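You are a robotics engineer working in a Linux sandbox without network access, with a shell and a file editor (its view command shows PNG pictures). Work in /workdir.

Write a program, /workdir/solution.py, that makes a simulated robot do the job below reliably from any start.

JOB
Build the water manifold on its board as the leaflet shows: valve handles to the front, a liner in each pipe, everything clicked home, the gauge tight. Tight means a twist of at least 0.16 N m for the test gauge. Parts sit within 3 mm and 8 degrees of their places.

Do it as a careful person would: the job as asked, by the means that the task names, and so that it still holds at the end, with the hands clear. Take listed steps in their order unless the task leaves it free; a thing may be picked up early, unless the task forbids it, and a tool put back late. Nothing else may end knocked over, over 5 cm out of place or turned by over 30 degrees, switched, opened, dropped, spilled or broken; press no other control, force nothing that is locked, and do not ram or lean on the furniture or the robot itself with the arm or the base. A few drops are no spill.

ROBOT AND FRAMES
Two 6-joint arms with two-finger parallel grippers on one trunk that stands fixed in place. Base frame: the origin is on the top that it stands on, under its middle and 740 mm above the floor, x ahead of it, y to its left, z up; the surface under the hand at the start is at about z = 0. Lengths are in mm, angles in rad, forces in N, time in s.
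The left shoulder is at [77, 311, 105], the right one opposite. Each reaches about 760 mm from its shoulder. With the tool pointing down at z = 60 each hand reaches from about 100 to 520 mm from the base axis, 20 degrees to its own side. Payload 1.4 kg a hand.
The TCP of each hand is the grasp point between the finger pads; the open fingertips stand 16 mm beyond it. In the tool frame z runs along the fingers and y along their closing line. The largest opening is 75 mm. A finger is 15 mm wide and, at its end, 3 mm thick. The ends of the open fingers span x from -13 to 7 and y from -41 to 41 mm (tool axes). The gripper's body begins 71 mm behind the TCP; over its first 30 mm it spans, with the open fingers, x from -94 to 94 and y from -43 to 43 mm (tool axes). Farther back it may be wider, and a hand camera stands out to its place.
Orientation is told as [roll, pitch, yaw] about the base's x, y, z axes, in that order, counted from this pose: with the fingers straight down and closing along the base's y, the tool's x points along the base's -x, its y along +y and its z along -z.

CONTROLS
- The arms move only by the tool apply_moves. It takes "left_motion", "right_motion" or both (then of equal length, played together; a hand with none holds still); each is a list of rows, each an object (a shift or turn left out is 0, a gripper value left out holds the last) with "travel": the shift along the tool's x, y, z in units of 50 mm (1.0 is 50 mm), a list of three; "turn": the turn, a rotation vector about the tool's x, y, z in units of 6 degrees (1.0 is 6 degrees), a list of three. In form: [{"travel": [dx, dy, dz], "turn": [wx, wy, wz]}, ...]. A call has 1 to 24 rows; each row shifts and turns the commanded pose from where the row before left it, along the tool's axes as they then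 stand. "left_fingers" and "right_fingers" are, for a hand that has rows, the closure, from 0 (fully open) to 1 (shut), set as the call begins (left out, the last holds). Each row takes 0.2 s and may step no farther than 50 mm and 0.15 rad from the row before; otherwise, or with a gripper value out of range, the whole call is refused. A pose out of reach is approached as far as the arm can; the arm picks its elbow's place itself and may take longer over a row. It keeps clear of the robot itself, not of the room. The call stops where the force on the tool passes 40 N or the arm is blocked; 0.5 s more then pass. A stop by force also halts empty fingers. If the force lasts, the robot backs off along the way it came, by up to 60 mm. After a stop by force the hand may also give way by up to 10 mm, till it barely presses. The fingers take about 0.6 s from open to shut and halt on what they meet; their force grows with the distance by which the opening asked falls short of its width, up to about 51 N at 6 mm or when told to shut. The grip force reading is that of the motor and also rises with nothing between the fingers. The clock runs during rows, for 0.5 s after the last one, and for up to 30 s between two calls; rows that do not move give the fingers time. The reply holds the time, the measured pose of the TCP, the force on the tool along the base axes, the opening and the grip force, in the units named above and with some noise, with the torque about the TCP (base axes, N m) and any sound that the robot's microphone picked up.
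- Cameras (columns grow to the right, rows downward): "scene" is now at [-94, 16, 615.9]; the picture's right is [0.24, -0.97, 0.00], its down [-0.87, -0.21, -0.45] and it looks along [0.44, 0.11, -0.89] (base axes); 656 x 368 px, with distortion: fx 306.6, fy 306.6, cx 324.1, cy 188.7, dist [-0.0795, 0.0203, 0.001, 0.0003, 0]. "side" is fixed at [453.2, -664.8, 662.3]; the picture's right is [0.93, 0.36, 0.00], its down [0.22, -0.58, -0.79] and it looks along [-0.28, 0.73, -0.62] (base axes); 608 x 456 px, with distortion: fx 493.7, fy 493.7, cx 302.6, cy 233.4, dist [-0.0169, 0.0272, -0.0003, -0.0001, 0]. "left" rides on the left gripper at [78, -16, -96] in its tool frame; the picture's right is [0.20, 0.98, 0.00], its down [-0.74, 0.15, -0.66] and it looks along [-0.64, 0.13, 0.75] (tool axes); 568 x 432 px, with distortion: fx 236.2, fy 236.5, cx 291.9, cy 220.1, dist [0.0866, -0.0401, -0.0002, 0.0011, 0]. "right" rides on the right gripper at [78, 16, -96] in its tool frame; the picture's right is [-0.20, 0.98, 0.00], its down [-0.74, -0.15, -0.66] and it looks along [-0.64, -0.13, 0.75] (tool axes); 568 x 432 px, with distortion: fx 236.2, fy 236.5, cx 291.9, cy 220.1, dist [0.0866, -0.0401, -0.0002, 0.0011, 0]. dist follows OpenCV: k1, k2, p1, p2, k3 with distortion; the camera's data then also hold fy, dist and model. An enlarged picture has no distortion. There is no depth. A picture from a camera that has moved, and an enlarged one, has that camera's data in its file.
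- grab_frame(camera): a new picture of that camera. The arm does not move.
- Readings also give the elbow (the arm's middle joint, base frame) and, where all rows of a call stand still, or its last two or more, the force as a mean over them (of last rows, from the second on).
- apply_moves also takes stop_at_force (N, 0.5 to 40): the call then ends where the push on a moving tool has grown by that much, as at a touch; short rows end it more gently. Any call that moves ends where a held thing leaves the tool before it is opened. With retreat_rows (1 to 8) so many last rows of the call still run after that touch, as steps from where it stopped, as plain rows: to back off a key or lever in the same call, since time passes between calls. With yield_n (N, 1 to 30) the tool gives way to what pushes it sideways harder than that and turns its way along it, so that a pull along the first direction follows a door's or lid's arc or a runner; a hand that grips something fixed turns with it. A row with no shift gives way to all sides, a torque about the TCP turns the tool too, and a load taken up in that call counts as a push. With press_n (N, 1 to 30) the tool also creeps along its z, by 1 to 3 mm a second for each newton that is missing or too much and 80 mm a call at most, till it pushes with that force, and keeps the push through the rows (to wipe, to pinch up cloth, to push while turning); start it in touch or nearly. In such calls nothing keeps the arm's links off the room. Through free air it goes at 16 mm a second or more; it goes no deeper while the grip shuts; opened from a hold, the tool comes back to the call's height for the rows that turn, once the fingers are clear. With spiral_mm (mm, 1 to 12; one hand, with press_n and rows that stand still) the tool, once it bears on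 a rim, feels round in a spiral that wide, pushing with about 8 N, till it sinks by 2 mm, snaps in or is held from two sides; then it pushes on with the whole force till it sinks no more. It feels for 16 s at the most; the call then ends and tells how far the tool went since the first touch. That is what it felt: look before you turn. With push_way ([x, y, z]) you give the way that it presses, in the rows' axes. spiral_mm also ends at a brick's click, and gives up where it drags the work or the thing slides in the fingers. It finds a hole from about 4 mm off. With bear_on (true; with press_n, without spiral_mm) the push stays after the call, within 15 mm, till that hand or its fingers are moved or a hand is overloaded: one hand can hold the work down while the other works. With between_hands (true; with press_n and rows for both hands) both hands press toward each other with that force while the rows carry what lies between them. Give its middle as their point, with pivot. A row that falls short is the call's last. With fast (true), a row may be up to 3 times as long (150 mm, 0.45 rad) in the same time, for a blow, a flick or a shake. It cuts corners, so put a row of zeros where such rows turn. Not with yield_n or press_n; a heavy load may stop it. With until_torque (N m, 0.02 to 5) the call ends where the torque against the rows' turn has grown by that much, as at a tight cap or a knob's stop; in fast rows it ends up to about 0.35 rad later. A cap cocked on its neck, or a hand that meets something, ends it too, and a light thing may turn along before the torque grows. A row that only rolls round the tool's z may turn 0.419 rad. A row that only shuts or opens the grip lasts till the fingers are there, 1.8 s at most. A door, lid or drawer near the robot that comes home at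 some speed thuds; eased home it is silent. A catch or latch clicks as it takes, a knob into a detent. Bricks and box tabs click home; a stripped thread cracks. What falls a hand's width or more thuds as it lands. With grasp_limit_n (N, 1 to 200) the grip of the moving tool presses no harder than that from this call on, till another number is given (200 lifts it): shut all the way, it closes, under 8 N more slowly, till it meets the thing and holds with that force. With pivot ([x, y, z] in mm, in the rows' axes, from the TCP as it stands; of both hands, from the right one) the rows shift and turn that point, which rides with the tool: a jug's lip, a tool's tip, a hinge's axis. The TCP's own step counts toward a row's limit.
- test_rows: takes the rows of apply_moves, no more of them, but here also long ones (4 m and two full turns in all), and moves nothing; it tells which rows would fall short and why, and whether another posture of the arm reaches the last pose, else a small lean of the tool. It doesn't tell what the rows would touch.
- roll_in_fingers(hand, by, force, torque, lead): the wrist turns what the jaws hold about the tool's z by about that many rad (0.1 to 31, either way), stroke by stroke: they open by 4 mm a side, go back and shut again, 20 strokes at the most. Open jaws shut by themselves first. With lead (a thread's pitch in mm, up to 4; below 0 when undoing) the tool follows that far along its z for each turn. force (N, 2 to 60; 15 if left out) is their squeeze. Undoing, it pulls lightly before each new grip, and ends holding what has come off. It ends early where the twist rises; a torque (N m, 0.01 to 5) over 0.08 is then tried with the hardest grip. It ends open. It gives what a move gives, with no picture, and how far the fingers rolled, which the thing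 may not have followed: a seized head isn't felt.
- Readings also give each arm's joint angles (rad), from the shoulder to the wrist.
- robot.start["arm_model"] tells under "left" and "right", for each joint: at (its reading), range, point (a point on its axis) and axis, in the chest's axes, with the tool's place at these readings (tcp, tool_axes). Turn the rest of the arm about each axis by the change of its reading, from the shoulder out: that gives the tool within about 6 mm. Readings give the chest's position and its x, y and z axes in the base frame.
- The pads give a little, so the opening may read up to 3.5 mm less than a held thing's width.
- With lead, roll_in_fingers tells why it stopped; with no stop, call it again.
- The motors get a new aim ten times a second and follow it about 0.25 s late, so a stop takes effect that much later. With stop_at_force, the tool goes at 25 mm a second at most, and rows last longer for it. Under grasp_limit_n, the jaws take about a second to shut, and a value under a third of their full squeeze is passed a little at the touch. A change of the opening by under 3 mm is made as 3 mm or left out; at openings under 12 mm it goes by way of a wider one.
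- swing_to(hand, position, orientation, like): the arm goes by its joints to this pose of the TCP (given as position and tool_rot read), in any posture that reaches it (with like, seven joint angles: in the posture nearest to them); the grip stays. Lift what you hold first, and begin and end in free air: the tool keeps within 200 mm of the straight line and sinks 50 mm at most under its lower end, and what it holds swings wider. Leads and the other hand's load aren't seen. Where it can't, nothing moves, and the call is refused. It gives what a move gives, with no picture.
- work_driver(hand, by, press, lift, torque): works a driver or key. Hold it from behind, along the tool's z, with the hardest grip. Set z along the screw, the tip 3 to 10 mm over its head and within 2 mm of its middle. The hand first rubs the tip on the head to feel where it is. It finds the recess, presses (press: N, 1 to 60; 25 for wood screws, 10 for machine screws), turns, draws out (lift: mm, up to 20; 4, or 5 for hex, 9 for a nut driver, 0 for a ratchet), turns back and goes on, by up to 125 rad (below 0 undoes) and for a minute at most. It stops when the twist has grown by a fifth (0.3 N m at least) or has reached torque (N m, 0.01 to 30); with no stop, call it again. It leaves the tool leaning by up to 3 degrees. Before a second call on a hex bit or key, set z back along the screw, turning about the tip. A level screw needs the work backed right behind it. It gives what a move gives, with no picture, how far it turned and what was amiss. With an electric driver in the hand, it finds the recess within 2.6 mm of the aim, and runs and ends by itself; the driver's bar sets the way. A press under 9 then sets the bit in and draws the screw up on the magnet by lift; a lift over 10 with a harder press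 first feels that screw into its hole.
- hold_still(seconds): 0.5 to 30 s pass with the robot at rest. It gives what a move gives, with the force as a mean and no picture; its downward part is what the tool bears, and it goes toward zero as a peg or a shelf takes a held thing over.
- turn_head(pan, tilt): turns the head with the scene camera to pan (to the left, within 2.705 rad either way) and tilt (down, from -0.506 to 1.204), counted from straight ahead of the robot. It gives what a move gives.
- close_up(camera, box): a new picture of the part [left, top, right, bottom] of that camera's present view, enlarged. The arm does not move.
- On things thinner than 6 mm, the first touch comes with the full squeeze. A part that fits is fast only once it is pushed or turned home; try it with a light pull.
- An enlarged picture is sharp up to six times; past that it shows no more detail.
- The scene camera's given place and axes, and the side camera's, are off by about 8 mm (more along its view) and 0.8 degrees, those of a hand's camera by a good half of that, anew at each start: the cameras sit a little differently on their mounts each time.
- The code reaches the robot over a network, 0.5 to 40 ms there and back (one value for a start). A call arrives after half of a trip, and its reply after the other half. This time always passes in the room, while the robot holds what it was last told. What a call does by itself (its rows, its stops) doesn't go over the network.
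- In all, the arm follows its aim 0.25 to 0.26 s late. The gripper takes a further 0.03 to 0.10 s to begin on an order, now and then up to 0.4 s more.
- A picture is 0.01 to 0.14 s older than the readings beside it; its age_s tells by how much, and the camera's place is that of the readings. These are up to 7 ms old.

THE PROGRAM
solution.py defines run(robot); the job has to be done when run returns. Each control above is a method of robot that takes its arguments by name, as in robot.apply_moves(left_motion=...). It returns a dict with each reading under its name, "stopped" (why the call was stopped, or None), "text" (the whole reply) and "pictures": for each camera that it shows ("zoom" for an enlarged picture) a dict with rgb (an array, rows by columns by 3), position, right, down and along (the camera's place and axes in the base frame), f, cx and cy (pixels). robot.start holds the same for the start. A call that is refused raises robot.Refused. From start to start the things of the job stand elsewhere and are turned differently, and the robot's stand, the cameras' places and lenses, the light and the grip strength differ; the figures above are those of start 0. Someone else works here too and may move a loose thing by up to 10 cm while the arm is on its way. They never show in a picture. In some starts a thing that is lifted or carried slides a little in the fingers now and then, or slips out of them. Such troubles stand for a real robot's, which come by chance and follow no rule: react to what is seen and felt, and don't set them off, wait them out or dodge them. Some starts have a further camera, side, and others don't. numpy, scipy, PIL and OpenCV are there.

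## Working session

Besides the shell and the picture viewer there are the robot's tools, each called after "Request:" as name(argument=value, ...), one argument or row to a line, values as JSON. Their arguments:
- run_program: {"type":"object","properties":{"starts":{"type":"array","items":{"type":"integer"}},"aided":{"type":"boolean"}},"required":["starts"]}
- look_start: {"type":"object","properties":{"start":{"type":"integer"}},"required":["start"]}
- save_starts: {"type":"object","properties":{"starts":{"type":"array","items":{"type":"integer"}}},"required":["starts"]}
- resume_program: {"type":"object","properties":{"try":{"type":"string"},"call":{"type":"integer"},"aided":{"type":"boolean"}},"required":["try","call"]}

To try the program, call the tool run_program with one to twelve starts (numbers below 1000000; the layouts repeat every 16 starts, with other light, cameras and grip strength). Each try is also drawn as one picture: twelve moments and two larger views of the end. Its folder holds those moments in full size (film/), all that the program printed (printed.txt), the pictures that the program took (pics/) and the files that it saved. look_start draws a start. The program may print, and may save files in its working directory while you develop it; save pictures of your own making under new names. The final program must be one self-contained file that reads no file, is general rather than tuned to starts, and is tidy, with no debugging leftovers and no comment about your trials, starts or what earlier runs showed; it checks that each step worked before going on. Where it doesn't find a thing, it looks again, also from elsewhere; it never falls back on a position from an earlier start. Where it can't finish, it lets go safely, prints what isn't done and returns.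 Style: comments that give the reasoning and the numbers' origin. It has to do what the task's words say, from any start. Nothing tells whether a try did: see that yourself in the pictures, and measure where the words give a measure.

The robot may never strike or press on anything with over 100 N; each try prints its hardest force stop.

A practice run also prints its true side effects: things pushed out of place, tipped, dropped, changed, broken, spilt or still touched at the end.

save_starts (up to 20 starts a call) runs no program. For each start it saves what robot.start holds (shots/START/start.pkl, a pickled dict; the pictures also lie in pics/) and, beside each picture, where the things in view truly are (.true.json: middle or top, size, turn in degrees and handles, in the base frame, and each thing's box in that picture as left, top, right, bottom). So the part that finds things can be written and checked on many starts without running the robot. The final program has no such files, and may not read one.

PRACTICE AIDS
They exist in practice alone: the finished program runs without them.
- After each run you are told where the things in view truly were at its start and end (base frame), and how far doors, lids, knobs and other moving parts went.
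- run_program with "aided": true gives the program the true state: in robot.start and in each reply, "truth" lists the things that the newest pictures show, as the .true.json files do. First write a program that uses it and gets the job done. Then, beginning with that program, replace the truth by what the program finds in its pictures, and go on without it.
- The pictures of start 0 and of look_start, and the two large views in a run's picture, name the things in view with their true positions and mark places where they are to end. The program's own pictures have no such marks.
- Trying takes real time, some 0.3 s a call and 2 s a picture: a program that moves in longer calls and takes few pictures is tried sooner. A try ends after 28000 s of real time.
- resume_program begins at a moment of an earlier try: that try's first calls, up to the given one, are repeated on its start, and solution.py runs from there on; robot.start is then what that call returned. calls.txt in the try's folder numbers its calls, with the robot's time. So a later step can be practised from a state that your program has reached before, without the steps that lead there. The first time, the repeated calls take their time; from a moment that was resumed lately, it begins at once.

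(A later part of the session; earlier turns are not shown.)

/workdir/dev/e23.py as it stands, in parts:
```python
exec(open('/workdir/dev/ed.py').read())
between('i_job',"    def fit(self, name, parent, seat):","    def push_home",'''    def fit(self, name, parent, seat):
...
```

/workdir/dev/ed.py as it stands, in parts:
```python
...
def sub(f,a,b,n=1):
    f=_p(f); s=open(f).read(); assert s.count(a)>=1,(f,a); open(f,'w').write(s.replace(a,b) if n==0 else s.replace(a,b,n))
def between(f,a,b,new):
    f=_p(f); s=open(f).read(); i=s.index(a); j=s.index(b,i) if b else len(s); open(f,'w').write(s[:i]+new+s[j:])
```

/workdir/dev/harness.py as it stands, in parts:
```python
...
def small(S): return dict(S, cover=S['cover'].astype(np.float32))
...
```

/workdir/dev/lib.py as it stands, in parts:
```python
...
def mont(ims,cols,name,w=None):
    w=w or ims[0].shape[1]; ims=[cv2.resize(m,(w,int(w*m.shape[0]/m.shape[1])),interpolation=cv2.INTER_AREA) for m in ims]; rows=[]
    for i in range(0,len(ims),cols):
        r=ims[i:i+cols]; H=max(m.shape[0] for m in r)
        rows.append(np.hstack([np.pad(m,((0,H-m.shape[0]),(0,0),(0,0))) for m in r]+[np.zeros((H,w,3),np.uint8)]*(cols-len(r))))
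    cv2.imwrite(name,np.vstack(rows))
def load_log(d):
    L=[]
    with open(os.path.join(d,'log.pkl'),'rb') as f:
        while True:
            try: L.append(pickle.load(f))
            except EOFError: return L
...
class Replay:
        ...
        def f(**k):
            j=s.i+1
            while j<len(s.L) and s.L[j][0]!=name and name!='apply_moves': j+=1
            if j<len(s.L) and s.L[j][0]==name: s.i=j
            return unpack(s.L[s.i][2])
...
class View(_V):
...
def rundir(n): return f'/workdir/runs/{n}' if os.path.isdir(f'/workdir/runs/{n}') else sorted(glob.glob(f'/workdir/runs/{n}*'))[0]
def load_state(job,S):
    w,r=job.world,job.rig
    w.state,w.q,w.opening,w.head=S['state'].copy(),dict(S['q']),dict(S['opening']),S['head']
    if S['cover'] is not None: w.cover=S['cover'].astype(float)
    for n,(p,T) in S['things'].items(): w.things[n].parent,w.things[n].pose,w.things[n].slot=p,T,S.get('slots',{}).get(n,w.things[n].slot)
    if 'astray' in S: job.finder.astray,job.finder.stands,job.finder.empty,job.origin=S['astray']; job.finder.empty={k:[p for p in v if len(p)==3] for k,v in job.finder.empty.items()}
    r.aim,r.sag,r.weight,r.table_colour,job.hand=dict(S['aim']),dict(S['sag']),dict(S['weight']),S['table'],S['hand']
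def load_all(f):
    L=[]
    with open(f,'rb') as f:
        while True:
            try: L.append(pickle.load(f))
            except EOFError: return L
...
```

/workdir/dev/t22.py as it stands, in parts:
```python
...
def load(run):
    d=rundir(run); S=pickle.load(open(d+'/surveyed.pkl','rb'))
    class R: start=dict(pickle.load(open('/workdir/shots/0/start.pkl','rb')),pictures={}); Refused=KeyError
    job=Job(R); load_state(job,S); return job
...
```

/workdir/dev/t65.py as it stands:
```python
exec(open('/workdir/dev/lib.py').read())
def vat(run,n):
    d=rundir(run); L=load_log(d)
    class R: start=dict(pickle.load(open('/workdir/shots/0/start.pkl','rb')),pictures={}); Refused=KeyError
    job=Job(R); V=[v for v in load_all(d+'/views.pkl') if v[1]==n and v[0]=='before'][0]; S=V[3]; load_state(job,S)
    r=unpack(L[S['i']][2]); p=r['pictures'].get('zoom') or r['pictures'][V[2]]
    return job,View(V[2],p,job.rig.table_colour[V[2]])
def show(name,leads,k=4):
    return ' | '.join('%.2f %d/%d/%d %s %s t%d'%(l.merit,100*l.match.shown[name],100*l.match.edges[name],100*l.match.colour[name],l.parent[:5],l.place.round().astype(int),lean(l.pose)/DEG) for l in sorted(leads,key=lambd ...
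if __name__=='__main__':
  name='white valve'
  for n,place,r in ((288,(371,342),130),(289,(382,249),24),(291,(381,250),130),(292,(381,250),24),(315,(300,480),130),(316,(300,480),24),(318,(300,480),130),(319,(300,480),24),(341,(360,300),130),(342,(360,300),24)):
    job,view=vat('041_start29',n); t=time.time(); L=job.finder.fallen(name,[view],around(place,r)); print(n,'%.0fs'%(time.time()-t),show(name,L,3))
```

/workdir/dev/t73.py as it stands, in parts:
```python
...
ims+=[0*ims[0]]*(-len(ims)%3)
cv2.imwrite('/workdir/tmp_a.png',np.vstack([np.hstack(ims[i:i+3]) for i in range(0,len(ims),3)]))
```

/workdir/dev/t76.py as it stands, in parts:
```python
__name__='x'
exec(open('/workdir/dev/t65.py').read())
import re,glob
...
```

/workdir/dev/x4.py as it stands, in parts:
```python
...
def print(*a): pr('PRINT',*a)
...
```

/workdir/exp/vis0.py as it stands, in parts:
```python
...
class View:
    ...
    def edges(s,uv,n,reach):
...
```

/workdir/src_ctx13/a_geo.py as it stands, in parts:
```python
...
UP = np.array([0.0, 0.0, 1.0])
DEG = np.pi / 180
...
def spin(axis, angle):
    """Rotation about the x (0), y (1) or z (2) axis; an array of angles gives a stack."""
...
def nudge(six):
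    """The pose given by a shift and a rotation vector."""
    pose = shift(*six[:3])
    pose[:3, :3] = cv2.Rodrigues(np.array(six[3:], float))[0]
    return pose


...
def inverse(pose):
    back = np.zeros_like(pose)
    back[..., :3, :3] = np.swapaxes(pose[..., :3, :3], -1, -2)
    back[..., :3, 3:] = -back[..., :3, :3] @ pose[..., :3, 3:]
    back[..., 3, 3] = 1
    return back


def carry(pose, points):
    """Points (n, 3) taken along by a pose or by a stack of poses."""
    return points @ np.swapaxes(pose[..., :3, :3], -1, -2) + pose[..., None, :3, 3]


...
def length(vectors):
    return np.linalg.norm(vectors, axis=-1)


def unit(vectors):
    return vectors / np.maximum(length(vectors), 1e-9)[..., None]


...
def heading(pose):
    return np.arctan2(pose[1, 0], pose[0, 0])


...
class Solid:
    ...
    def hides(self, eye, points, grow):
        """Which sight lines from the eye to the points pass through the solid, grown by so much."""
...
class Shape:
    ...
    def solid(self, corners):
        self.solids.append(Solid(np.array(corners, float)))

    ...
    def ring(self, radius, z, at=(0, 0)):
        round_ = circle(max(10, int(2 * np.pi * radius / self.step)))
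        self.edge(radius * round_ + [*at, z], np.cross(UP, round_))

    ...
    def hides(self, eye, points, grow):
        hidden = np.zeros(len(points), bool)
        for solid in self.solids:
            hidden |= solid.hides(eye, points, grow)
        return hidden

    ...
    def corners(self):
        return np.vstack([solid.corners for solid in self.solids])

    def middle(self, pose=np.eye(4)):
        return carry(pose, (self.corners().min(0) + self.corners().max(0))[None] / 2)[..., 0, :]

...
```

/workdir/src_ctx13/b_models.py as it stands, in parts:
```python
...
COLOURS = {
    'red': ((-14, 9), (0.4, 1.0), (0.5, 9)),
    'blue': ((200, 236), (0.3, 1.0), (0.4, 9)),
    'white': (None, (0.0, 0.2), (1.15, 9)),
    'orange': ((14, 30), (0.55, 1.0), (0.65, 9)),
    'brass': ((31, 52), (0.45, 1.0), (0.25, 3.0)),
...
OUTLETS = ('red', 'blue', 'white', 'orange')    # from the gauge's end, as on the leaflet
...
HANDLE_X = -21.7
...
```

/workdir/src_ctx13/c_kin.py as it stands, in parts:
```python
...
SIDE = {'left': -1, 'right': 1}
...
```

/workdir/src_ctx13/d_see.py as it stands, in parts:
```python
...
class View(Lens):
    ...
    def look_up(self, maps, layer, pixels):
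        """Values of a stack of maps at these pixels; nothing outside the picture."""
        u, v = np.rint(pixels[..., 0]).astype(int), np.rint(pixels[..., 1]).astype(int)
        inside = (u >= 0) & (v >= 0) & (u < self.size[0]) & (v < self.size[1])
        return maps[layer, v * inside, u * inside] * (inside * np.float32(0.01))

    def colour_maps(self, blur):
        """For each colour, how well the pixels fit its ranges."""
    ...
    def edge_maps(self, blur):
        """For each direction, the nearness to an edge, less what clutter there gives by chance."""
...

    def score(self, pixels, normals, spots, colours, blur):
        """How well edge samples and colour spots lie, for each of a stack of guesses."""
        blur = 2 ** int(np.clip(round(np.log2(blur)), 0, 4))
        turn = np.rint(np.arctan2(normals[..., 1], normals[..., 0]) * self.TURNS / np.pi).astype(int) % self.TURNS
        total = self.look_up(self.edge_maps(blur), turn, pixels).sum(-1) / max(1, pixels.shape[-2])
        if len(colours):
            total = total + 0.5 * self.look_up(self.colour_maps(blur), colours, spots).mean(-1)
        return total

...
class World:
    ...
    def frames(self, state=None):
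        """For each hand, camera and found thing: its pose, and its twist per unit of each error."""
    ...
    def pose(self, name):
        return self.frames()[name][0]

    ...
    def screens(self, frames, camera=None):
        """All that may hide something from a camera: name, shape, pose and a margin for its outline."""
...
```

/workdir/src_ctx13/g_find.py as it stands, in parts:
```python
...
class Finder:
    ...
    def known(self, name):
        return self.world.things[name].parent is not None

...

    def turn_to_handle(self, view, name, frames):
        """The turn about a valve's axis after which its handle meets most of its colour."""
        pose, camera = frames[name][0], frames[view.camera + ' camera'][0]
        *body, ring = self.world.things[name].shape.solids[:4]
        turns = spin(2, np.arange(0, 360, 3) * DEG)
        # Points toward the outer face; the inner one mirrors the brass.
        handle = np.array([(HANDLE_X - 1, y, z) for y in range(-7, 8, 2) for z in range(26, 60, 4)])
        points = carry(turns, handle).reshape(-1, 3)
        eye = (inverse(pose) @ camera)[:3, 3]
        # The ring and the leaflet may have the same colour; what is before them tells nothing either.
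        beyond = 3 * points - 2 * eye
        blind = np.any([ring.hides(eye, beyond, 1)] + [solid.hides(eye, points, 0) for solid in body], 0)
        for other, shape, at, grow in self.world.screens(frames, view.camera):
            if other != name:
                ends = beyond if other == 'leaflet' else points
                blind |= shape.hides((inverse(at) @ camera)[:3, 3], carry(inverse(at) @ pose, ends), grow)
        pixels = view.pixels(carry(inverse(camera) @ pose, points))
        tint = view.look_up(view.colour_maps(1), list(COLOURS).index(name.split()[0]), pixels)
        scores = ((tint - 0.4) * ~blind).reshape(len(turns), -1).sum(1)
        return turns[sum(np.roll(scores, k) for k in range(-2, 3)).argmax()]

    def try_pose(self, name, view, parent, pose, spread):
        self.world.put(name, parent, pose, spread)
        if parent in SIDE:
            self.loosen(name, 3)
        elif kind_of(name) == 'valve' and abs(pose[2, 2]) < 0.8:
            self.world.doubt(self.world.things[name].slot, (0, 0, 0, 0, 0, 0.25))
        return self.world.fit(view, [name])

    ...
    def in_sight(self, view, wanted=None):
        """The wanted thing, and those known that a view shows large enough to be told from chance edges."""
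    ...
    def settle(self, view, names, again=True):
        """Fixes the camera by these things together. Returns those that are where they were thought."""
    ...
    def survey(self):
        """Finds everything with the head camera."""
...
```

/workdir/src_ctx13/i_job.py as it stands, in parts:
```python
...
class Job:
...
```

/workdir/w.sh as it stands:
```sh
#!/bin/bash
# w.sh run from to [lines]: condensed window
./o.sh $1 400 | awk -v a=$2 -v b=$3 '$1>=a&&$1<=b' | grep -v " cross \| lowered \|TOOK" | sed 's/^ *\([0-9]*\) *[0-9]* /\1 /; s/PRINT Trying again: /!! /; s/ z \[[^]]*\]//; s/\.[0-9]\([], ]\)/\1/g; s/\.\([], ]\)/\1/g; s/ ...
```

```bash
cd /workdir; export OMP_NUM_THREADS=1; cat > dev/t80.py <<'E'
src=open('/workdir/dev/t65.py').read().split("if __name__")[0]; exec(src)
name='white valve'; ims=[]
for n in (305,313,319,335):
    job,view=vat('051_start153',n); f=job.finder; w=job.world
    f.settle(view,f.in_sight(view,name)); was=w.pose(name)
    print(n,'before',was[:3,3].round(1),round(heading(was)/DEG), job.rig.table_colour[view.camera])
    t=f.turn_to_handle(view,name,w.frames()); print('  turn',round(heading(t)/DEG))
    cm=view.colour_maps(1)[list(COLOURS).index('white')]
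    ims.append(np.hstack([view.raw[:,:,::-1],cv2.cvtColor(np.uint8(cm*2.5),cv2.COLOR_GRAY2BGR)]))
mont(ims,2,'tmp_a.png',800)
E
python3 dev/t80.py
```

```text
305 before [330.9 163.9  -0.1] 3 [106. 109. 100.]
  turn -135
313 before [330.8 164.1  -0. ] 137 [109. 113. 109.]
  turn -123
319 before [330.8 164.1  -0. ] 15 [106. 109. 100.]
  turn -138
335 before [330.7 163.9  -0. ] 91 [106. 109. 100.]
  turn -123
```

View /workdir/tmp_a.png

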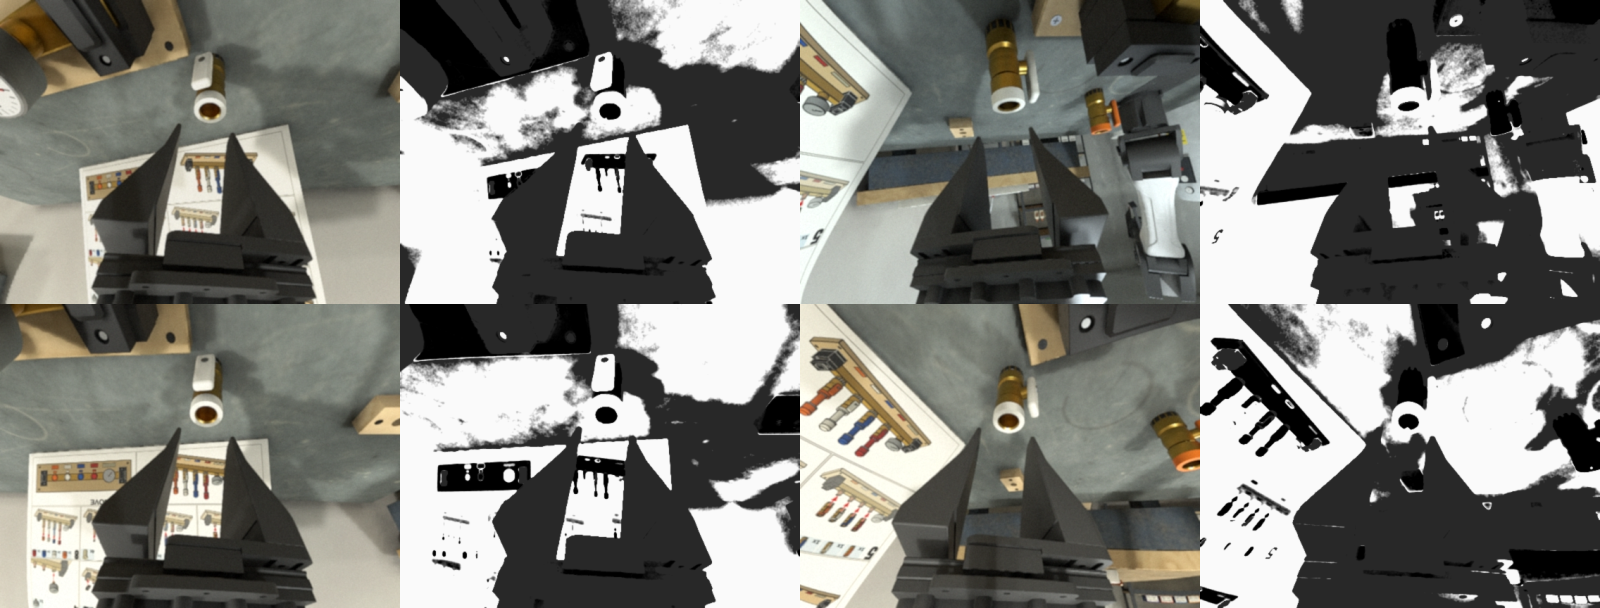

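```bash
cd /workdir; export OMP_NUM_THREADS=1; cat > dev/t81.py <<'E'
src=open('/workdir/dev/t65.py').read().split("if __name__")[0]; exec(src)
name='white valve'
for n in (305,319):
    job,view=vat('051_start153',n); f=job.finder; w=job.world
    f.settle(view,f.in_sight(view,name)); frames=w.frames()
    pose, camera = frames[name][0], frames[view.camera + ' camera'][0]
    *body, ring = w.things[name].shape.solids[:4]
    turns = spin(2, np.arange(0, 360, 15) * DEG)
    handle = np.array([(HANDLE_X - 1, y, z) for y in range(-7, 8, 2) for z in range(26, 60, 4)])
    points = carry(turns, handle).reshape(-1, 3); eye = (inverse(pose) @ camera)[:3, 3]; beyond = 3 * points - 2 * eye
    def s(a): print(' '.join('%3d'%v for v in a.reshape(len(turns),-1).sum(1)))
    s(ring.hides(eye, beyond, 1)); s(np.any([solid.hides(eye, points, 0) for solid in body],0))
    for other, shape, at, grow in w.screens(frames, view.camera):
        if other != name:
            ends = beyond if other == 'leaflet' else points
            b= shape.hides((inverse(at) @ camera)[:3, 3], carry(inverse(at) @ pose, ends), grow)
            if b.any(): print(other); s(b)
    pixels = view.pixels(carry(inverse(camera) @ pose, points))
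    tint = view.look_up(view.colour_maps(1), list(COLOURS).index(name.split()[0]), pixels); print('tint'); s(tint)
    print(w.pose('leaflet')[:3,3], w.things['leaflet'].shape.corners().min(0), w.things['leaflet'].shape.corners().max(0))
E
python3 dev/t81.py; grep -n "def leaflet_shape" -A16 src/b_models.py; grep -n "def hides" -A16 src/a_geo.py
```

```text
  0   0   0   0   0   0   0  14  39  64  69  68  67  46  22   0   0   0   0   0   0   0   0   0
  0   0   0   0   0   0   0   3  19  34  44  43  38  24   8   0   0   0   0   0   0   0   0   0
tint
 67  51  35  14  17  25  31  47  56  51  33  28  45  62  71  70  63  51  37  25  15   7  21  43
[462.699  37.443   0.022] [   0.    -212.      -1.847] [142.073 212.    266.103]
  0   0   0   0   0   0   0  20  45  64  69  67  63  46  22   0   0   0   0   0   0   0   0   0
  0   0   0   0   0   0   0   4  23  34  44  43  37  23   7   0   0   0   0   0   0   0   0   0
tint
 53  39  25  38  51  58  63  67  64  48  30  29  46  63  71  67  56  42  28  18  11  16  38  61
[462.635  37.339   0.021] [   0.    -212.      -1.847] [142.073 212.    266.103]
175:def leaflet_shape():
176-    """An A3 sheet that leans back from its lower edge; the slices keep its solids close to it."""
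177-    shape = Shape(10)
178-    slope = spin(1, 27.5 * DEG)
179-    corners = carry(slope, np.array([(0, -212, 0), (0, 212, 0), (0, 212, 300), (0, -212, 300.0)]))
180-    shape.lines(*corners, corners[0])
181-    shape.paint('white', carry(slope, np.array([(0, y, z) for y in (-207, 207) for z in range(5, 300, 29)], float)))
182-    shape.paint('white', carry(slope, np.array([(0, y, z) for z in (4, 296) for y in range(-180, 200, 40)], float)))
183-    for z in range(0, 300, 20):
184-        shape.solid(carry(slope, np.array([(x, y, z + h) for x in (0, 4) for y in (-212, 212) for h in (0, 20)], float)))
185-    return shape
186-
187-
188-# ---------------------------------------------------------------------------------------------
189-# The robot's own shape, from the data sheet's outlines and from pictures
190-# ---------------------------------------------------------------------------------------------
191-
124:    def hides(self, eye, points, grow):
125-        """Which sight lines from the eye to the points pass through the solid, grown by so much."""
126-        rays = unit(points - eye)
127-        along = rays @ (self.centre - eye)
128-        aside = np.sum((self.centre - eye) ** 2) - along ** 2
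129-        near = np.flatnonzero(aside < (self.radius + 2 * abs(grow)) ** 2)
130-        hidden = np.zeros(len(points), bool)
131-        if len(near):
132-            first = self.planes[:, :3] @ eye + self.planes[:, 3] - grow
133-            last = points[near] @ self.planes[:, :3].T + self.planes[:, 3] - grow
134-            cut = first / (first - last + 1e-9)
135-            enter = np.where(first > 0, np.where(last > 0, 2, cut), 0).max(1)
136-            leave = np.where(last > 0, cut, 1).min(1, where=first <= 0, initial=1)
137-            hidden[near] = enter < leave
138-        return hidden
139-
140-    def skin(self, spacing):
--
218:    def hides(self, eye, points, grow):
219-        hidden = np.zeros(len(points), bool)
220-        for solid in self.solids:
221-            hidden |= solid.hides(eye, points, grow)
222-        return hidden
223-
224-    def seen_from(self, eye):
225-        """The edge samples and the spots that the shape itself does not hide from the eye."""
226-        axis, (radius, slope, number) = self.flanks[:, :3], self.flanks[:, 3:].T
227-        sight = eye - axis
228-        cosine = (radius + slope * sight[:, 2]) / np.maximum(length(sight[:, :2]), 1e-6)
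229-        edges = [self.edges]
230-        for side in (0, 1):
231-            angle = np.arctan2(sight[:, 1], sight[:, 0]) + (2 * side - 1) * np.arccos(np.clip(cosine, -1, 1))
232-            out = np.c_[np.cos(angle), np.sin(angle), 0 * angle]
233-            rows = np.c_[axis + radius[:, None] * out, unit(slope[:, None] * out + UP), number + side]
234-            edges.append(rows[abs(cosine) < 1])
```

```bash
cd /workdir; export OMP_NUM_THREADS=1; cat > dev/t82.py <<'E'
exec(open('/workdir/dev/lib.py').read())
class R: start=dict(pickle.load(open('/workdir/shots/0/start.pkl','rb')),pictures={}); Refused=KeyError
job=Job(R); out=[]
for d in sorted(glob.glob('/workdir/runs/%s*'%sys.argv[1])):
    if not os.path.exists(d+'/views.pkl'): continue
    try: L=load_log(d); V=load_all(d+'/views.pkl')
    except Exception as e: print(d,e); continue
    names=[c+' valve' for c in OUTLETS]
    def pose(S,n): return S['things'][n][1]@nudge(S['state'][S['slots'][n]])
    for k,(tag,n,cam,S) in enumerate(V):
        if tag!='after' or cam=='scene': continue
        if k+1<len(V) and V[k+1][0]=='after' and V[k+1][1]==n: continue
        r=L[S['i']][2]
        if not r.get('pictures') or 'zoom' in r['pictures']: continue
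        for name in names:
            if S['things'][name][0]!='table' or pose(S,name)[2,2]<.99: continue
            if not any(v[0]=='after' and v[1]==n and name in v[3]['names'] for v in V[max(0,k-8):k+1]): continue
            j=k
            while j+1<len(V) and V[j+1][3]['things'][name][0] in ('table',None): j+=1
            if j+1==len(V) or V[j+1][3]['things'][name][0] not in SIDE: continue
            ref=pose(V[j][3],name)
            if length(ref[:3,3]-pose(S,name)[:3,3])>8: continue
            load_state(job,S); dist=length(job.world.pose(cam)[:3,3]-job.world.middle(name))
            if dist>200: continue
            out.append((os.path.basename(d),n,cam,name,S,r['pictures'][cam],heading(ref),dist))
    print(d,len(out),flush=True)
pickle.dump(out,open('/workdir/dev/valves_%s.pkl'%sys.argv[1],'wb'))
E
(python3 dev/t82.py 051 | tail -1) & (python3 dev/t82.py 050 | tail -1; python3 dev/t82.py 048 | tail -1); wait; ls -la dev/valves_*
```

```text
/workdir/runs/050_start125 153
/workdir/runs/051_start153 254
/workdir/runs/048_start126 104
-rw-r--r-- 1 agent agent 22342269 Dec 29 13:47 dev/valves_048.pkl
-rw-r--r-- 1 agent agent 28819099 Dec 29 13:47 dev/valves_050.pkl
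-rw-r--r-- 1 agent agent 58682152 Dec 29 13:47 dev/valves_051.pkl
```

```bash
cd /workdir; export OMP_NUM_THREADS=1; cat > dev/t83.py <<'E'
exec(open('/workdir/dev/lib.py').read())
class R: start=dict(pickle.load(open('/workdir/shots/0/start.pkl','rb')),pictures={}); Refused=KeyError
job=Job(R); w=job.world; out=[]
for tag in sys.argv[1:]:
  for run,n,cam,name,S,p,ref,dist in pickle.load(open('/workdir/dev/valves_%s.pkl'%tag,'rb')):
    load_state(job,S); view=View(cam,dict(p,rgb=cv2.imdecode(p['rgb'],1)),S['table'][cam]); frames=w.frames()
    pose, camera = frames[name][0], frames[view.camera + ' camera'][0]
    pose=pose@spin(2,ref-heading(pose))
    *body, ring = w.things[name].shape.solids[:4]
    turns = spin(2, np.arange(0, 360, 3) * DEG); eye = (inverse(pose) @ camera)[:3, 3]
    face = np.array([(HANDLE_X - 1, y, z) for y in range(-7, 8, 2) for z in range(26, 60, 4)])
    rims = carry(turns, np.array([(HANDLE_X, y, z) for y in (-4.8, 4.8) for z in range(26, 60, 4)]))
    aside = unit(np.cross(eye - rims, UP))
    rims = rims + 3.05 * aside * np.sign(np.sum(aside * (rims - np.roll(rims, 9, 1)), -1, keepdims=True))
    points = np.concatenate([carry(turns, face), rims], 1).reshape(-1, 3)
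    beyond = 3 * points - 2 * eye
    hid = np.any([solid.hides(eye, points, 0) for solid in body], 0); blind=ring.hides(eye, beyond, 1)
    for other, shape, at, grow in w.screens(frames, view.camera):
        if other != name:
            ends = beyond if other == 'leaflet' else points
            b= shape.hides((inverse(at) @ camera)[:3, 3], carry(inverse(at) @ pose, ends), grow)
            if other=='leaflet': blind|=b
            else: hid|=b
    hid|=ring.hides(eye,points,0)
    pixels = view.pixels(carry(inverse(camera) @ pose, points))
    along = view.pixels(carry(inverse(camera) @ pose, points+UP))-pixels
    t = np.rint(np.arctan2(along[..., 0], -along[..., 1]) * 8 / np.pi).astype(int) % 8
    tint = view.look_up(view.colour_maps(1), list(COLOURS).index(name.split()[0]), pixels)
    e1=view.look_up(view.edge_maps(1),t,pixels); e2=view.look_up(view.edge_maps(2),t,pixels)
    out.append((run,n,name,dist,*[a.reshape(120,-1) for a in (tint,e1,e2,hid,blind)]))
pickle.dump(out,open('/workdir/dev/turns_%s.pkl'%sys.argv[1],'wb'))
E
(python3 dev/t83.py 051) & python3 dev/t83.py 050 048; wait
cat > dev/t84.py <<'E'
import pickle,numpy as np,sys
D=sum([pickle.load(open('/workdir/dev/turns_%s.pkl'%t,'rb')) for t in sys.argv[1:]],[])
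def ev(lam,e,off,show=0):
    bad={}; small=[]
    for run,n,name,dist,tint,e1,e2,hid,blind in D:
        s=((tint-.4)*~(hid|blind))[:,:72].sum(1)+lam*(((e1,e2)[e]-off)*~(hid|blind))[:,72:].sum(1)
        k=sum(np.roll(s,j) for j in range(-2,3)).argmax(); err=(3*k+180)%360-180
        if abs(err)>15: bad.setdefault(name.split()[0],[]).append((run[4:],n,int(dist),int(err),round(float((~hid)[0].mean()),1)))
        else: small.append(err)
    print(lam,e,off,len(D),{k:len(v) for k,v in bad.items()},'rms %.1f'%np.sqrt(np.mean(np.square(small))))
    if show:
        for k,v in bad.items(): print(k,v)
ev(0,0,0)
for e in (0,1):
  for off in (0.1,.25):
    for lam in (2,4,8): ev(lam,e,off)
ev(4,1,.1,1)
E
python3 dev/t84.py 051 050 | cut -c1-1500
```

```text
0 0 0 511 {'orange': 28, 'white': 86, 'red': 22, 'blue': 11} rms 5.2
2 0 0.1 511 {'orange': 28, 'white': 78, 'red': 25, 'blue': 13} rms 4.2
4 0 0.1 511 {'orange': 31, 'white': 71, 'red': 25, 'blue': 13} rms 4.0
8 0 0.1 511 {'orange': 32, 'red': 28, 'white': 65, 'blue': 13} rms 4.0
2 0 0.25 511 {'orange': 27, 'white': 87, 'red': 25, 'blue': 12} rms 4.0
4 0 0.25 511 {'orange': 27, 'white': 86, 'red': 28, 'blue': 12} rms 3.8
8 0 0.25 511 {'orange': 27, 'red': 31, 'white': 74, 'blue': 12} rms 3.8
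2 1 0.1 511 {'orange': 32, 'white': 71, 'red': 22, 'blue': 13} rms 3.8
4 1 0.1 511 {'orange': 32, 'white': 65, 'red': 25, 'blue': 13} rms 3.5
8 1 0.1 511 {'orange': 33, 'white': 61, 'red': 25, 'blue': 13} rms 3.3
2 1 0.25 511 {'orange': 31, 'white': 74, 'red': 24, 'blue': 13} rms 3.6
4 1 0.25 511 {'orange': 32, 'white': 71, 'red': 24, 'blue': 13} rms 3.4
8 1 0.25 511 {'orange': 32, 'white': 63, 'red': 28, 'blue': 13} rms 3.0
4 1 0.1 511 {'orange': 32, 'white': 65, 'red': 25, 'blue': 13} rms 3.5
orange [('start128', 75, 143, -60, 0.8), ('start128', 77, 132, -54, 0.8), ('start128', 81, 126, -45, 0.8), ('start128', 94, 137, -42, 0.8), ('start130', 277, 104, -120, 1.0), ('start131', 107, 157, -45, 0.6), ('start133', 55, 174, -117, 1.0), ('start133', 76, 168, -117, 1.0), ('start133', 264, 123, -117, 1.0), ('start142', 152, 150, -135, 0.0), ('start142', 155, 140, -129, 0.0), ('start142', 160, 135, -129, 0.0), ('start153', 65, 195, -114, 1.0), ('start153', 87, 193, -120, 1.0), ('start118', 241, 116, 93, 1.0), ('start119', 62, 151, 21, 1.0), ('start119', 67, 147, 24, 1.0), ('start120', 60, 151, -81, 1.0), ('start120', 65, 145, -87, 1.0), ('start120', 78, 155, -78, 1.0), ('start123', 258, 168, -84, 1.0), ('start125', 81, 111, -153, 1.0), ('start125', 193, 145, 147, 1.0), ('start113', 293, 135, -111, 1.0), ('start114', 252, 104, 138, 1.0), ('start117', 59, 174, -135, 1.0), ('start117', 61, 165, -120, 1.0), ('start117', 80, 170, -132, 1.0), ('start117', 269, 124, -108, 1.0), ('start126', 186, 152, -135, 0.0), ('start126', 189, 142, 24, 0.0), ('start126', 193, 136, 21, 0.0)]
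white [('start128', 96, 133, -90, 1.0), ('start130', 49, 118, 129, 1.0), ('start130', 121, 173, 27, 1.0), ('start130', 124, 159, 27, 1.0), ('start130', 130, 154, 27, 1.0), ('start130', 213, 169, 30, 0.4), ('start130', 246, 123, 114, 1.0), ('start131', 232, 157, -33, 1.0), ('start132', 62, 92, -21, 1.0), ('start132', 66, 85, -24, 1.0), ('start132', 78, 101, -18, 1.0), ('start140', 201, 181, 117, 1.0), ('start142', 41, 199, 24, 0.1), ('start142', 63, 115, -108, 1.0), ('start142', 66, 101, -54, 1.0), ('start142', 70, 96, -117, 1.0), ('start142', 82, 110, -120, 1.0), ('start142', 109, 105, -132, 0.0), ('start142', 152, 142, 27, 1.0), ('start142', 155, 131, 27, 1.0), ('start142', 160, 125, 27, 1.0), ('start153', 87, 113, 132, 0.0), ('start153', 307, 66, 126, 0.8), ('start153', 347, 66, 123, 0.7), ('start153', 367, 68, 147, 0.7), ('start153', 373, 66, 24, 1.0), ('start153', 383, 67, 123, 0.7), ('start153', 399, 66, 120, 0.7), ('start153', 427, 67, 123, 0.7), ('start153', 505, 65, 126, 0.8), ('start153', 519, 65, 120, 0.7), ('start153', 525, 65, 18, 1.0), ('start119', 51, 127, -159, 1.0), ('start119', 60, 151, 84, 0.0), ('start119', 78, 148, -171, 0.0), ('start120', 49, 118, 114, 1.0), ('start120', 194, 155, -33, 1.0), ('start122', 132, 179, -159, 1.0), ('start122', 209, 111, -138, 0.6), ('start123', 77, 110, -138, 1.0), ('start123', 193, 174, 99, 0.0), ('start125', 193, 196, 132, 1.0), ('start113', 92, 151, -27, 0.5), ('start113', 173, 178, -111, 1.0), ('start113', 229, 190, 24, 1.
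red [('start131', 67, 151, -126, 1.0), ('start131', 77, 152, -126, 1.0), ('start131', 87, 152, 18, 1.0), ('start131', 93, 147, -126, 1.0), ('start132', 50, 141, 144, 1.0), ('start132', 123, 192, -96, 1.0), ('start132', 127, 181, -105, 1.0), ('start132', 132, 176, -90, 1.0), ('start132', 188, 189, 24, 1.0), ('start133', 114, 113, -81, 1.0), ('start142', 54, 178, 66, 1.0), ('start153', 89, 171, -78, 1.0), ('start118', 94, 98, 174, 1.0), ('start119', 51, 141, -39, 0.9), ('start119', 116, 113, -36, 0.8), ('start120', 49, 148, -87, 1.0), ('start122', 71, 137, -24, 0.8), ('start122', 78, 120, -48, 0.8), ('start122', 91, 131, -21, 0.8), ('start123', 193, 165, 21, 0.2), ('start125', 118, 113, -90, 1.0), ('start114', 113, 131, -141, 0.1), ('start117', 127, 111, 135, 1.0), ('start126', 84, 180, 63, 1.0), ('start126', 93, 138, -18, 1.0)]
blue [('start133', 195, 124, -120, 1.0), ('start140', 83, 182, -81, 1.0), ('start153', 56, 131, -138, 1.0), ('start153', 232, 105, -120, 1.0), ('start118', 94, 163, -117, 1.0), ('start119', 80, 197, -69, 0.9), ('start123', 195, 191, -105, 1.0), ('start125', 49, 132, 162, 1.0), ('start125', 58, 151, 21, 1.0), ('start125', 60, 138, 24, 1.0), ('start125', 68, 133, -93, 1.0), ('start125', 79, 143, 21, 1.0), ('start125', 191, 197, -63, 0.0)]
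```

```bash
cd /workdir; sed -i 's/^def ev(/D=[d for d in D if d[3]<84]\ndef ev(/' dev/t84.py; sed -i 's/^ev(0,0,0)/ev(0,0,0,1)/; s/^ev(4,1,.1,1)/ev(8,1,.1,1)/' dev/t84.py; python3 dev/t84.py 051 050 | cut -c1-900
```

```text
0 0 0 120 {'white': 27} rms 3.8
white [('start153', 305, 69, -135, 1.0), ('start153', 307, 66, 132, 0.8), ('start153', 319, 66, -126, 1.0), ('start153', 321, 66, 132, 0.7), ('start153', 333, 68, -135, 1.0), ('start153', 335, 66, -36, 1.0), ('start153', 339, 64, -159, 1.0), ('start153', 341, 67, -69, 0.6), ('start153', 345, 65, -132, 1.0), ('start153', 347, 66, 132, 0.7), ('start153', 359, 67, 93, 1.0), ('start153', 361, 67, -24, 1.0), ('start153', 365, 66, -135, 1.0), ('start153', 367, 68, 144, 0.7), ('start153', 373, 66, 21, 1.0), ('start153', 381, 65, -132, 1.0), ('start153', 383, 67, 132, 0.7), ('start153', 395, 68, -135, 1.0), ('start153', 399, 66, 135, 0.7), ('start153', 411, 65, -126, 1.0), ('start153', 413, 65, 129, 0.7), ('start153', 425, 67, -135, 1.0), ('start153', 427, 67, 138, 0.7), ('start153', 503, 67, -135, 1.0), ('start153', 505, 65, 129, 0.8), ('start153', 517, 66, -135, 1.0), ('start153', 519, 65, 138
2 0 0.1 120 {'white': 18} rms 3.7
4 0 0.1 120 {'white': 13} rms 3.4
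8 0 0.1 120 {'white': 7} rms 3.6
2 0 0.25 120 {'white': 22} rms 3.8
4 0 0.25 120 {'white': 18} rms 3.4
8 0 0.25 120 {'white': 8} rms 3.5
2 1 0.1 120 {'white': 12} rms 3.0
4 1 0.1 120 {'white': 10} rms 3.2
8 1 0.1 120 {'white': 7} rms 2.8
2 1 0.25 120 {'white': 12} rms 3.0
4 1 0.25 120 {'white': 10} rms 3.1
8 1 0.25 120 {'white': 4} rms 2.6
8 1 0.1 120 {'white': 7} rms 2.8
white [('start153', 307, 66, 126, 0.8), ('start153', 313, 69, 18, 1.0), ('start153', 347, 66, 123, 0.7), ('start153', 373, 66, 24, 1.0), ('start153', 383, 67, 123, 0.7), ('start153', 505, 65, 126, 0.8), ('start153', 525, 65, 21, 1.0)]
```

```bash
cd /workdir; cat > dev/t85.py <<'E'
import pickle,numpy as np,sys
D=sum([pickle.load(open('/workdir/dev/turns_%s.pkl'%t,'rb')) for t in ('051','050')],[])
def ev(lam,off,own,sm=2,show=0):
    bad=[]; far=0; small=[]; margin=[]
    for run,n,name,dist,tint,e1,e2,hid,blind in D:
        s=((tint-.4)*~(hid|blind))[:,:72].sum(1)+lam*((e2-off)*~(hid|(blind&own)))[:,72:].sum(1)
        s=sum(np.roll(s,j) for j in range(-sm,sm+1))/(2*sm+1)
        k=s.argmax(); err=(3*k+180)%360-180
        if dist>84: far+=abs(err)>15; continue
        margin.append(np.r_[s[:6],s[-5:]].max()-s[12:-11].max())
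        if abs(err)>15: bad.append((run[9:],n,name[:3],int(err)))
        else: small.append(err)
    print(lam,off,own,sm,'near',len(bad),'far',far,'rms %.1f'%np.sqrt(np.mean(np.square(small))),'margins',np.percentile(margin,[2,5,10,25,50]).round(),bad[:7] if show else '')
ev(0,0,True)
for own in (True,False):
  for off in (.15,.25,.35):
    for lam in (6,10,16): ev(lam,off,own,2,lam==10)
E
python3 dev/t85.py | cut -c1-330
```

```text
0 0 True 2 near 27 far 120 rms 3.8 margins [-27. -20.  -5.  11.  31.] 
6 0.15 True 2 near 10 far 126 rms 2.7 margins [-7. -2. 14. 30. 53.] 
10 0.15 True 2 near 4 far 128 rms 2.6 margins [ 3. 11. 22. 44. 64.] [('153', 307, 'whi', 126), ('153', 313, 'whi', 18), ('153', 373, 'whi', 24), ('153', 525, 'whi', 21)]
16 0.15 True 2 near 3 far 128 rms 2.7 margins [13. 20. 30. 61. 73.] 
6 0.25 True 2 near 7 far 130 rms 2.8 margins [-3.  1. 12. 29. 47.] 
10 0.25 True 2 near 3 far 133 rms 2.5 margins [ 9. 13. 16. 40. 55.] [('153', 313, 'whi', 18), ('153', 373, 'whi', 24), ('153', 525, 'whi', 21)]
16 0.25 True 2 near 3 far 135 rms 2.6 margins [17. 19. 24. 53. 68.] 
6 0.35 True 2 near 6 far 133 rms 2.7 margins [-0.  4. 10. 21. 39.] 
10 0.35 True 2 near 3 far 134 rms 2.5 margins [ 8.  9. 11. 30. 43.] [('153', 313, 'whi', 18), ('153', 373, 'whi', 24), ('153', 525, 'whi', 21)]
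16 0.35 True 2 near 4 far 135 rms 2.7 margins [ 9. 11. 15. 36. 48.] 
6 0.15 False 2 near 12 far 123 rms 2.7 margins [-9. -7.  9. 29. 50.] 
10 0.15 False 2 near 8 far 127 rms 2.6 margins [-1.  2. 14. 40. 61.] [('153', 307, 'whi', 126), ('153', 313, 'whi', 18), ('153', 347, 'whi', 123), ('153', 373, 'whi', 24), ('153', 383, 'whi', 120), ('153', 505, 'whi', 126), ('153', 519, 'whi', 117)]
16 0.15 False 2 near 3 far 130 rms 2.7 margins [ 8. 10. 19. 51. 70.] 
6 0.25 False 2 near 10 far 129 rms 2.7 margins [-5. -2.  8. 28. 47.] 
10 0.25 False 2 near 4 far 132 rms 2.5 margins [ 5.  7. 12. 36. 53.] [('153', 307, 'whi', 123), ('153', 313, 'whi', 18), ('153', 373, 'whi', 24), ('153', 525, 'whi', 21)]
16 0.25 False 2 near 3 far 132 rms 2.6 margins [10. 14. 20. 46. 62.] 
6 0.35 False 2 near 7 far 136 rms 2.7 margins [-1.  1.  9. 21. 40.] 
10 0.35 False 2 near 4 far 134 rms 2.5 margins [ 5.  7. 11. 28. 45.] [('153', 313, 'whi', 18), ('153', 373, 'whi', 24), ('153', 413, 'whi', 69), ('153', 525, 'whi', 21)]
16 0.35 False 2 near 5 far 135 rms 2.7 margins [ 3.  8. 13. 36. 52.] 
```

```bash
cd /workdir; export OMP_NUM_THREADS=1; python3 - <<'E'
exec(open('/workdir/dev/ed.py').read())
between('g_find','    def turn_to_handle','    def try_pose','''    def turn_to_handle(self, view, name, frames):
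        """The turn about a valve's axis after which its handle meets most of its colour and its outline."""
        pose, camera = frames[name][0], frames[view.camera + ' camera'][0]
        eye = (inverse(pose) @ camera)[:3, 3]
        *body, ring = self.world.things[name].shape.solids[:4]
        turns, levels = spin(2, np.arange(0, 360, 3) * DEG), range(26, 60, 4)
        # Points toward the outer face, as the inner one mirrors the brass, and on the outline of the two round edges.
        face = carry(turns, np.array([(HANDLE_X - 1, y, z) for y in range(-7, 8, 2) for z in levels]))
        rims = carry(turns, np.array([(HANDLE_X, y, z) for y in (-4.8, 4.8) for z in levels]))
        aside = unit(np.cross(eye - rims, UP))
        rims += 3.05 * aside * np.sign(np.sum(aside * (rims - np.roll(rims, len(levels), 1)), -1, keepdims=True))
        points = np.concatenate([face, rims], 1).reshape(-1, 3)
        # The ring and the leaflet may have the same colour; what is before them tells nothing either.
        beyond = 3 * points - 2 * eye
        blind = np.any([ring.hides(eye, beyond, 1)] + [solid.hides(eye, points, 0) for solid in body], 0)
        for other, shape, at, grow in self.world.screens(frames, view.camera):
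            if other != name:
                ends = beyond if other == 'leaflet' else points
                blind |= shape.hides((inverse(at) @ camera)[:3, 3], carry(inverse(at) @ pose, ends), grow)
        pixels, above = (view.pixels(carry(inverse(camera) @ pose, points + rise * UP)) for rise in (0, 1))
        tint = view.look_up(view.colour_maps(1), list(COLOURS).index(name.split()[0]), pixels)
        edge = view.edge_nearness(pixels, (above - pixels)[:, ::-1] * [-1, 1], 2)
        # The outline has the larger say, since a lit patch of the table passes for white.
        on_face = np.arange(len(points)) % (face.shape[1] + rims.shape[1]) < face.shape[1]
        scores = (np.where(on_face, tint - 0.4, 14 * (edge - 0.2)) * ~blind).reshape(len(turns), -1).sum(1)
        return turns[sum(np.roll(scores, k) for k in range(-2, 3)).argmax()]

''')
sub('d_see','''    def score(self, pixels, normals, spots, colours, blur):
        """How well edge samples and colour spots lie, for each of a stack of guesses."""
        blur = 2 ** int(np.clip(round(np.log2(blur)), 0, 4))
        turn = np.rint(np.arctan2(normals[..., 1], normals[..., 0]) * self.TURNS / np.pi).astype(int) % self.TURNS
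        total = self.look_up(self.edge_maps(blur), turn, pixels).sum(-1) / max(1, pixels.shape[-2])
''','''    def edge_nearness(self, pixels, normals, blur):
        turn = np.rint(np.arctan2(normals[..., 1], normals[..., 0]) * self.TURNS / np.pi).astype(int) % self.TURNS
        return self.look_up(self.edge_maps(blur), turn, pixels)

    def score(self, pixels, normals, spots, colours, blur):
        """How well edge samples and colour spots lie, for each of a stack of guesses."""
        blur = 2 ** int(np.clip(round(np.log2(blur)), 0, 4))
        total = self.edge_nearness(pixels, normals, blur).sum(-1) / max(1, pixels.shape[-2])
''')
E
cat dev/ed.py; grep -n "def turn_to_handle" -B2 -A30 src/g_find.py | tail -8; cat dev/t64.py; ./w.sh 051_start153 435 600 140 60
```

```text
def _p(f): return '/workdir/'+f if '.' in f else '/workdir/src/'+f+'.py'
def sub(f,a,b,n=1):
    f=_p(f); s=open(f).read(); assert s.count(a)>=1,(f,a); open(f,'w').write(s.replace(a,b) if n==0 else s.replace(a,b,n))
def between(f,a,b,new):
    f=_p(f); s=open(f).read(); i=s.index(a); j=s.index(b,i) if b else len(s); open(f,'w').write(s[:i]+new+s[j:])
99-        on_face = np.arange(len(points)) % (face.shape[1] + rims.shape[1]) < face.shape[1]
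100-        scores = (np.where(on_face, tint - 0.4, 14 * (edge - 0.2)) * ~blind).reshape(len(turns), -1).sum(1)
101-        return turns[sum(np.roll(scores, k) for k in range(-2, 3)).argmax()]
102-
103-    def try_pose(self, name, view, parent, pose, spread):
104-        self.world.put(name, parent, pose, spread)
105-        if parent in SIDE:
106-            self.loosen(name, 3)
exec(open('/workdir/dev/lib.py').read())
for run in sys.argv[1:]:
    d=rundir(run); R=Replay(d); job=Job(R); t=time.time(); M={}
    ch=Finder.choose
    def c(s,name,leads,least=0.0):
        r=ch(s,name,leads,least)
        if r: M[name]=max(l.merit for l in leads)
        return r
    Finder.choose=c
    try: job.finder.survey()
    except KeyError: print('no views')
    Finder.choose=ch
    old=Job(Replay(d)); load_state(old,pickle.load(open(d+'/surveyed.pkl','rb'))); w,o=job.world,old.world
    bad=[]
    for n,th in w.things.items():
        if n in('holder','gauge'): continue
        if th.slot and (th.parent is None)!=(o.things[n].parent is None): bad.append((n,th.parent))
        elif th.slot and th.parent:
            e=as_six(inverse(o.pose(n))@w.pose(n))
            if length(e[:3])>2.5 or abs(e[5])>.2: bad.append((n,w.pose(n)[:2,3].round(),o.pose(n)[:2,3].round()))
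    print(run,'%.0fs'%(time.time()-t),' '.join('%.2f'%M.get(k,0) for k in [c+' cap' for c in OUTLETS]+['gauge']),bad,flush=True)
435 POSTPONED white valve
435 plan orange valve left 6.19 pitch 5 table 
441 plan orange valve left 5.39 pitch 5 table 
448 picked orange valve width 24 
450 sight off [1 3 42 14 -1 8] 
461 plan orange valve right 1.36 pitch 0 bar 
468 plan orange valve right 0.56 pitch 0 bar 
475 picked orange valve width 25 
477 sight off [2 3 49 28 -55 2] 
480 sight off [0 -1 24 -1 1 2] 
486 sight off [0 -0 14 -1 -10 -0] 
492 >> heard: snap
493 pressed 1
498 HOME orange valve off [0 -0 0 -13 1 -7] 
498 plan white valve left 2.00 pitch 15 bar 
503 plan white valve left 3.56 pitch 25 bar 
505 plan white valve right 5.85 pitch 35 bar 
511 plan white valve left 3.04 pitch 15 bar 
517 plan white valve left 3.91 pitch 25 bar 
519 plan white valve right 6.74 pitch 40 bar 
525 plan white valve left 3.08 pitch 15 bar 
531 plan white valve left 1.24 pitch 15 bar 
538 picked white valve width 25 
538 aim None
540 sight off [1 2 42 5 -3 11 ] 
551 plan white valve left 1.21 pitch 15 bar 
553 plan white valve right 3.74 pitch 5 bar 
560 plan white valve right 2.61 pitch 10 bar 
562 plan white valve right 1.53 pitch 10 bar 
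572 >> stopped in row 4 (right hand): the held thing left th
572 !! the white valve slipped out of the fingers.
574 plan white valve right 1.54 pitch 10 bar 
578 inspected white valve ('table', [151, 8, 34]
578 plan white valve right 1.86 pitch 15 bar 
587 picked white valve width 25 
589 sight off [-1 -1 48 -4 -12 -5] 
591 sight off [0 -0 24 0 -4 -0] 
595 sight off [1 -0 14 1 -3 -5] 
```

```bash
cd /workdir; export OMP_NUM_THREADS=1; cat > dev/t86.py <<'E'
exec(open('/workdir/dev/lib.py').read())
# survey replay: valve headings against those at the take
REF={}
for t in ('048','050','051'):
    for run,n,cam,name,S,p,ref,dist in pickle.load(open('/workdir/dev/valves_%s.pkl'%t,'rb')):
        T=S['things'][name][1]@nudge(S['state'][S['slots'][name]])
        REF.setdefault((run,name),(T[:2,3],ref))
for run in sys.argv[1:]:
    d=rundir(run); R=Replay(d); job=Job(R); t=time.time()
    try: job.finder.survey()
    except KeyError: print('no views')
    old=Job(Replay(d)); load_state(old,pickle.load(open(sorted(glob.glob(d+'/state_0*.pkl'))[0],'rb'))); w,o=job.world,old.world
    s=''
    for c in OUTLETS:
        n=c+' valve'
        if (run,n) not in REF or not job.finder.known(n) or not old.finder.known(n): s+=' | %s ?'%c; continue
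        xy,ref=REF[run,n]; e=lambda T:round((heading(T)-ref+np.pi)%(2*np.pi)/DEG-180)
        s+=' | %s %d->%d (%d)'%(c,e(o.pose(n)),e(w.pose(n)),length(w.pose(n)[:2,3]-xy))
    print(run,'%.0fs'%(time.time()-t),s,flush=True)
E
(python3 dev/t86.py 051_start{128,131,132,140,142,130,133,153} > t1.txt 2>&1) & python3 dev/t86.py 050_start{118,119,120,122,123,125} 048_start{113,114,126} > t2.txt 2>&1; wait; cat t1.txt t2.txt | cut -c1-200; awk '$1>=560&&$1<=578' runs/051_start153/out.txt | grep -v " fit " | cut -c1-260
```

```text
no views
051_start128 28s  | red 1->1 (1) | blue ? | white 1->1 (1) | orange -19->-25 (0)
051_start131 21s  | red 1->1 (0) | blue 1->1 (2) | white 0->-1 (0) | orange 1->1 (0)
051_start132 22s  | red 1->1 (2) | blue 1->1 (6) | white 2->3 (2) | orange 1->-4 (6)
no views
051_start140 27s  | red 1->1 (0) | blue 0->0 (2) | white 0->0 (0) | orange ?
051_start142 26s  | red 0->0 (2) | blue 0->0 (0) | white -4->-4 (0) | orange 0->0 (0)
051_start130 27s  | red 1->1 (3) | blue -2->-1 (3) | white 1->2 (2) | orange -3->112 (3)
051_start133 26s  | red 2->2 (3) | blue 1->1 (3) | white 1->1 (2) | orange 1->1 (2)
051_start153 25s  | red 2->2 (0) | blue 0->0 (0) | white 0->0 (1) | orange -1->-1 (0)
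050_start118 26s  | red 1->1 (1) | blue -1->-1 (1) | white 0->0 (2) | orange 2->3 (2)
050_start119 21s  | red 1->1 (0) | blue 1->2 (1) | white 1->1 (0) | orange 1->1 (0)
050_start120 25s  | red 1->1 (0) | blue 0->0 (1) | white 1->1 (0) | orange 3->71 (0)
050_start122 24s  | red -2->4 (1) | blue 0->0 (1) | white 0->0 (2) | orange 0->1 (1)
050_start123 24s  | red 0->0 (0) | blue 1->2 (1) | white 0->0 (0) | orange 1->1 (0)
050_start125 25s  | red 1->1 (1) | blue 0->1 (0) | white 0->0 (1) | orange 2->2 (0)
048_start113 25s  | red 0->1 (0) | blue 1->1 (0) | white 2->2 (0) | orange 1->1 (0)
048_start114 25s  | red 1->1 (6) | blue -2->-2 (6) | white -1->-18 (5) | orange -9->112 (6)
048_start126 28s  | red -1->-1 (1) | blue 0->0 (0) | white 0->0 (0) | orange 0->0 (0)
560 1427 plan white valve right 2.61 pitch 10 bar 
562 1434 plan white valve right 1.53 pitch 10 bar 
572 1448 >> apply_moves stopped in row 4 (right hand): the held thing left the tool; the commanded pose is now the measured one
572 1448 PRINT Trying again: the white valve slipped out of the fingers.
574 1450 == checkpoint white valve backed off
574 1450 plan white valve right 1.54 pitch 10 bar 
578 1453 inspected white valve ('table', array([151.,   8.,  34.]), 'tilt 0') cpu 268
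578 1453 plan white valve right 1.86 pitch 15 bar 
```

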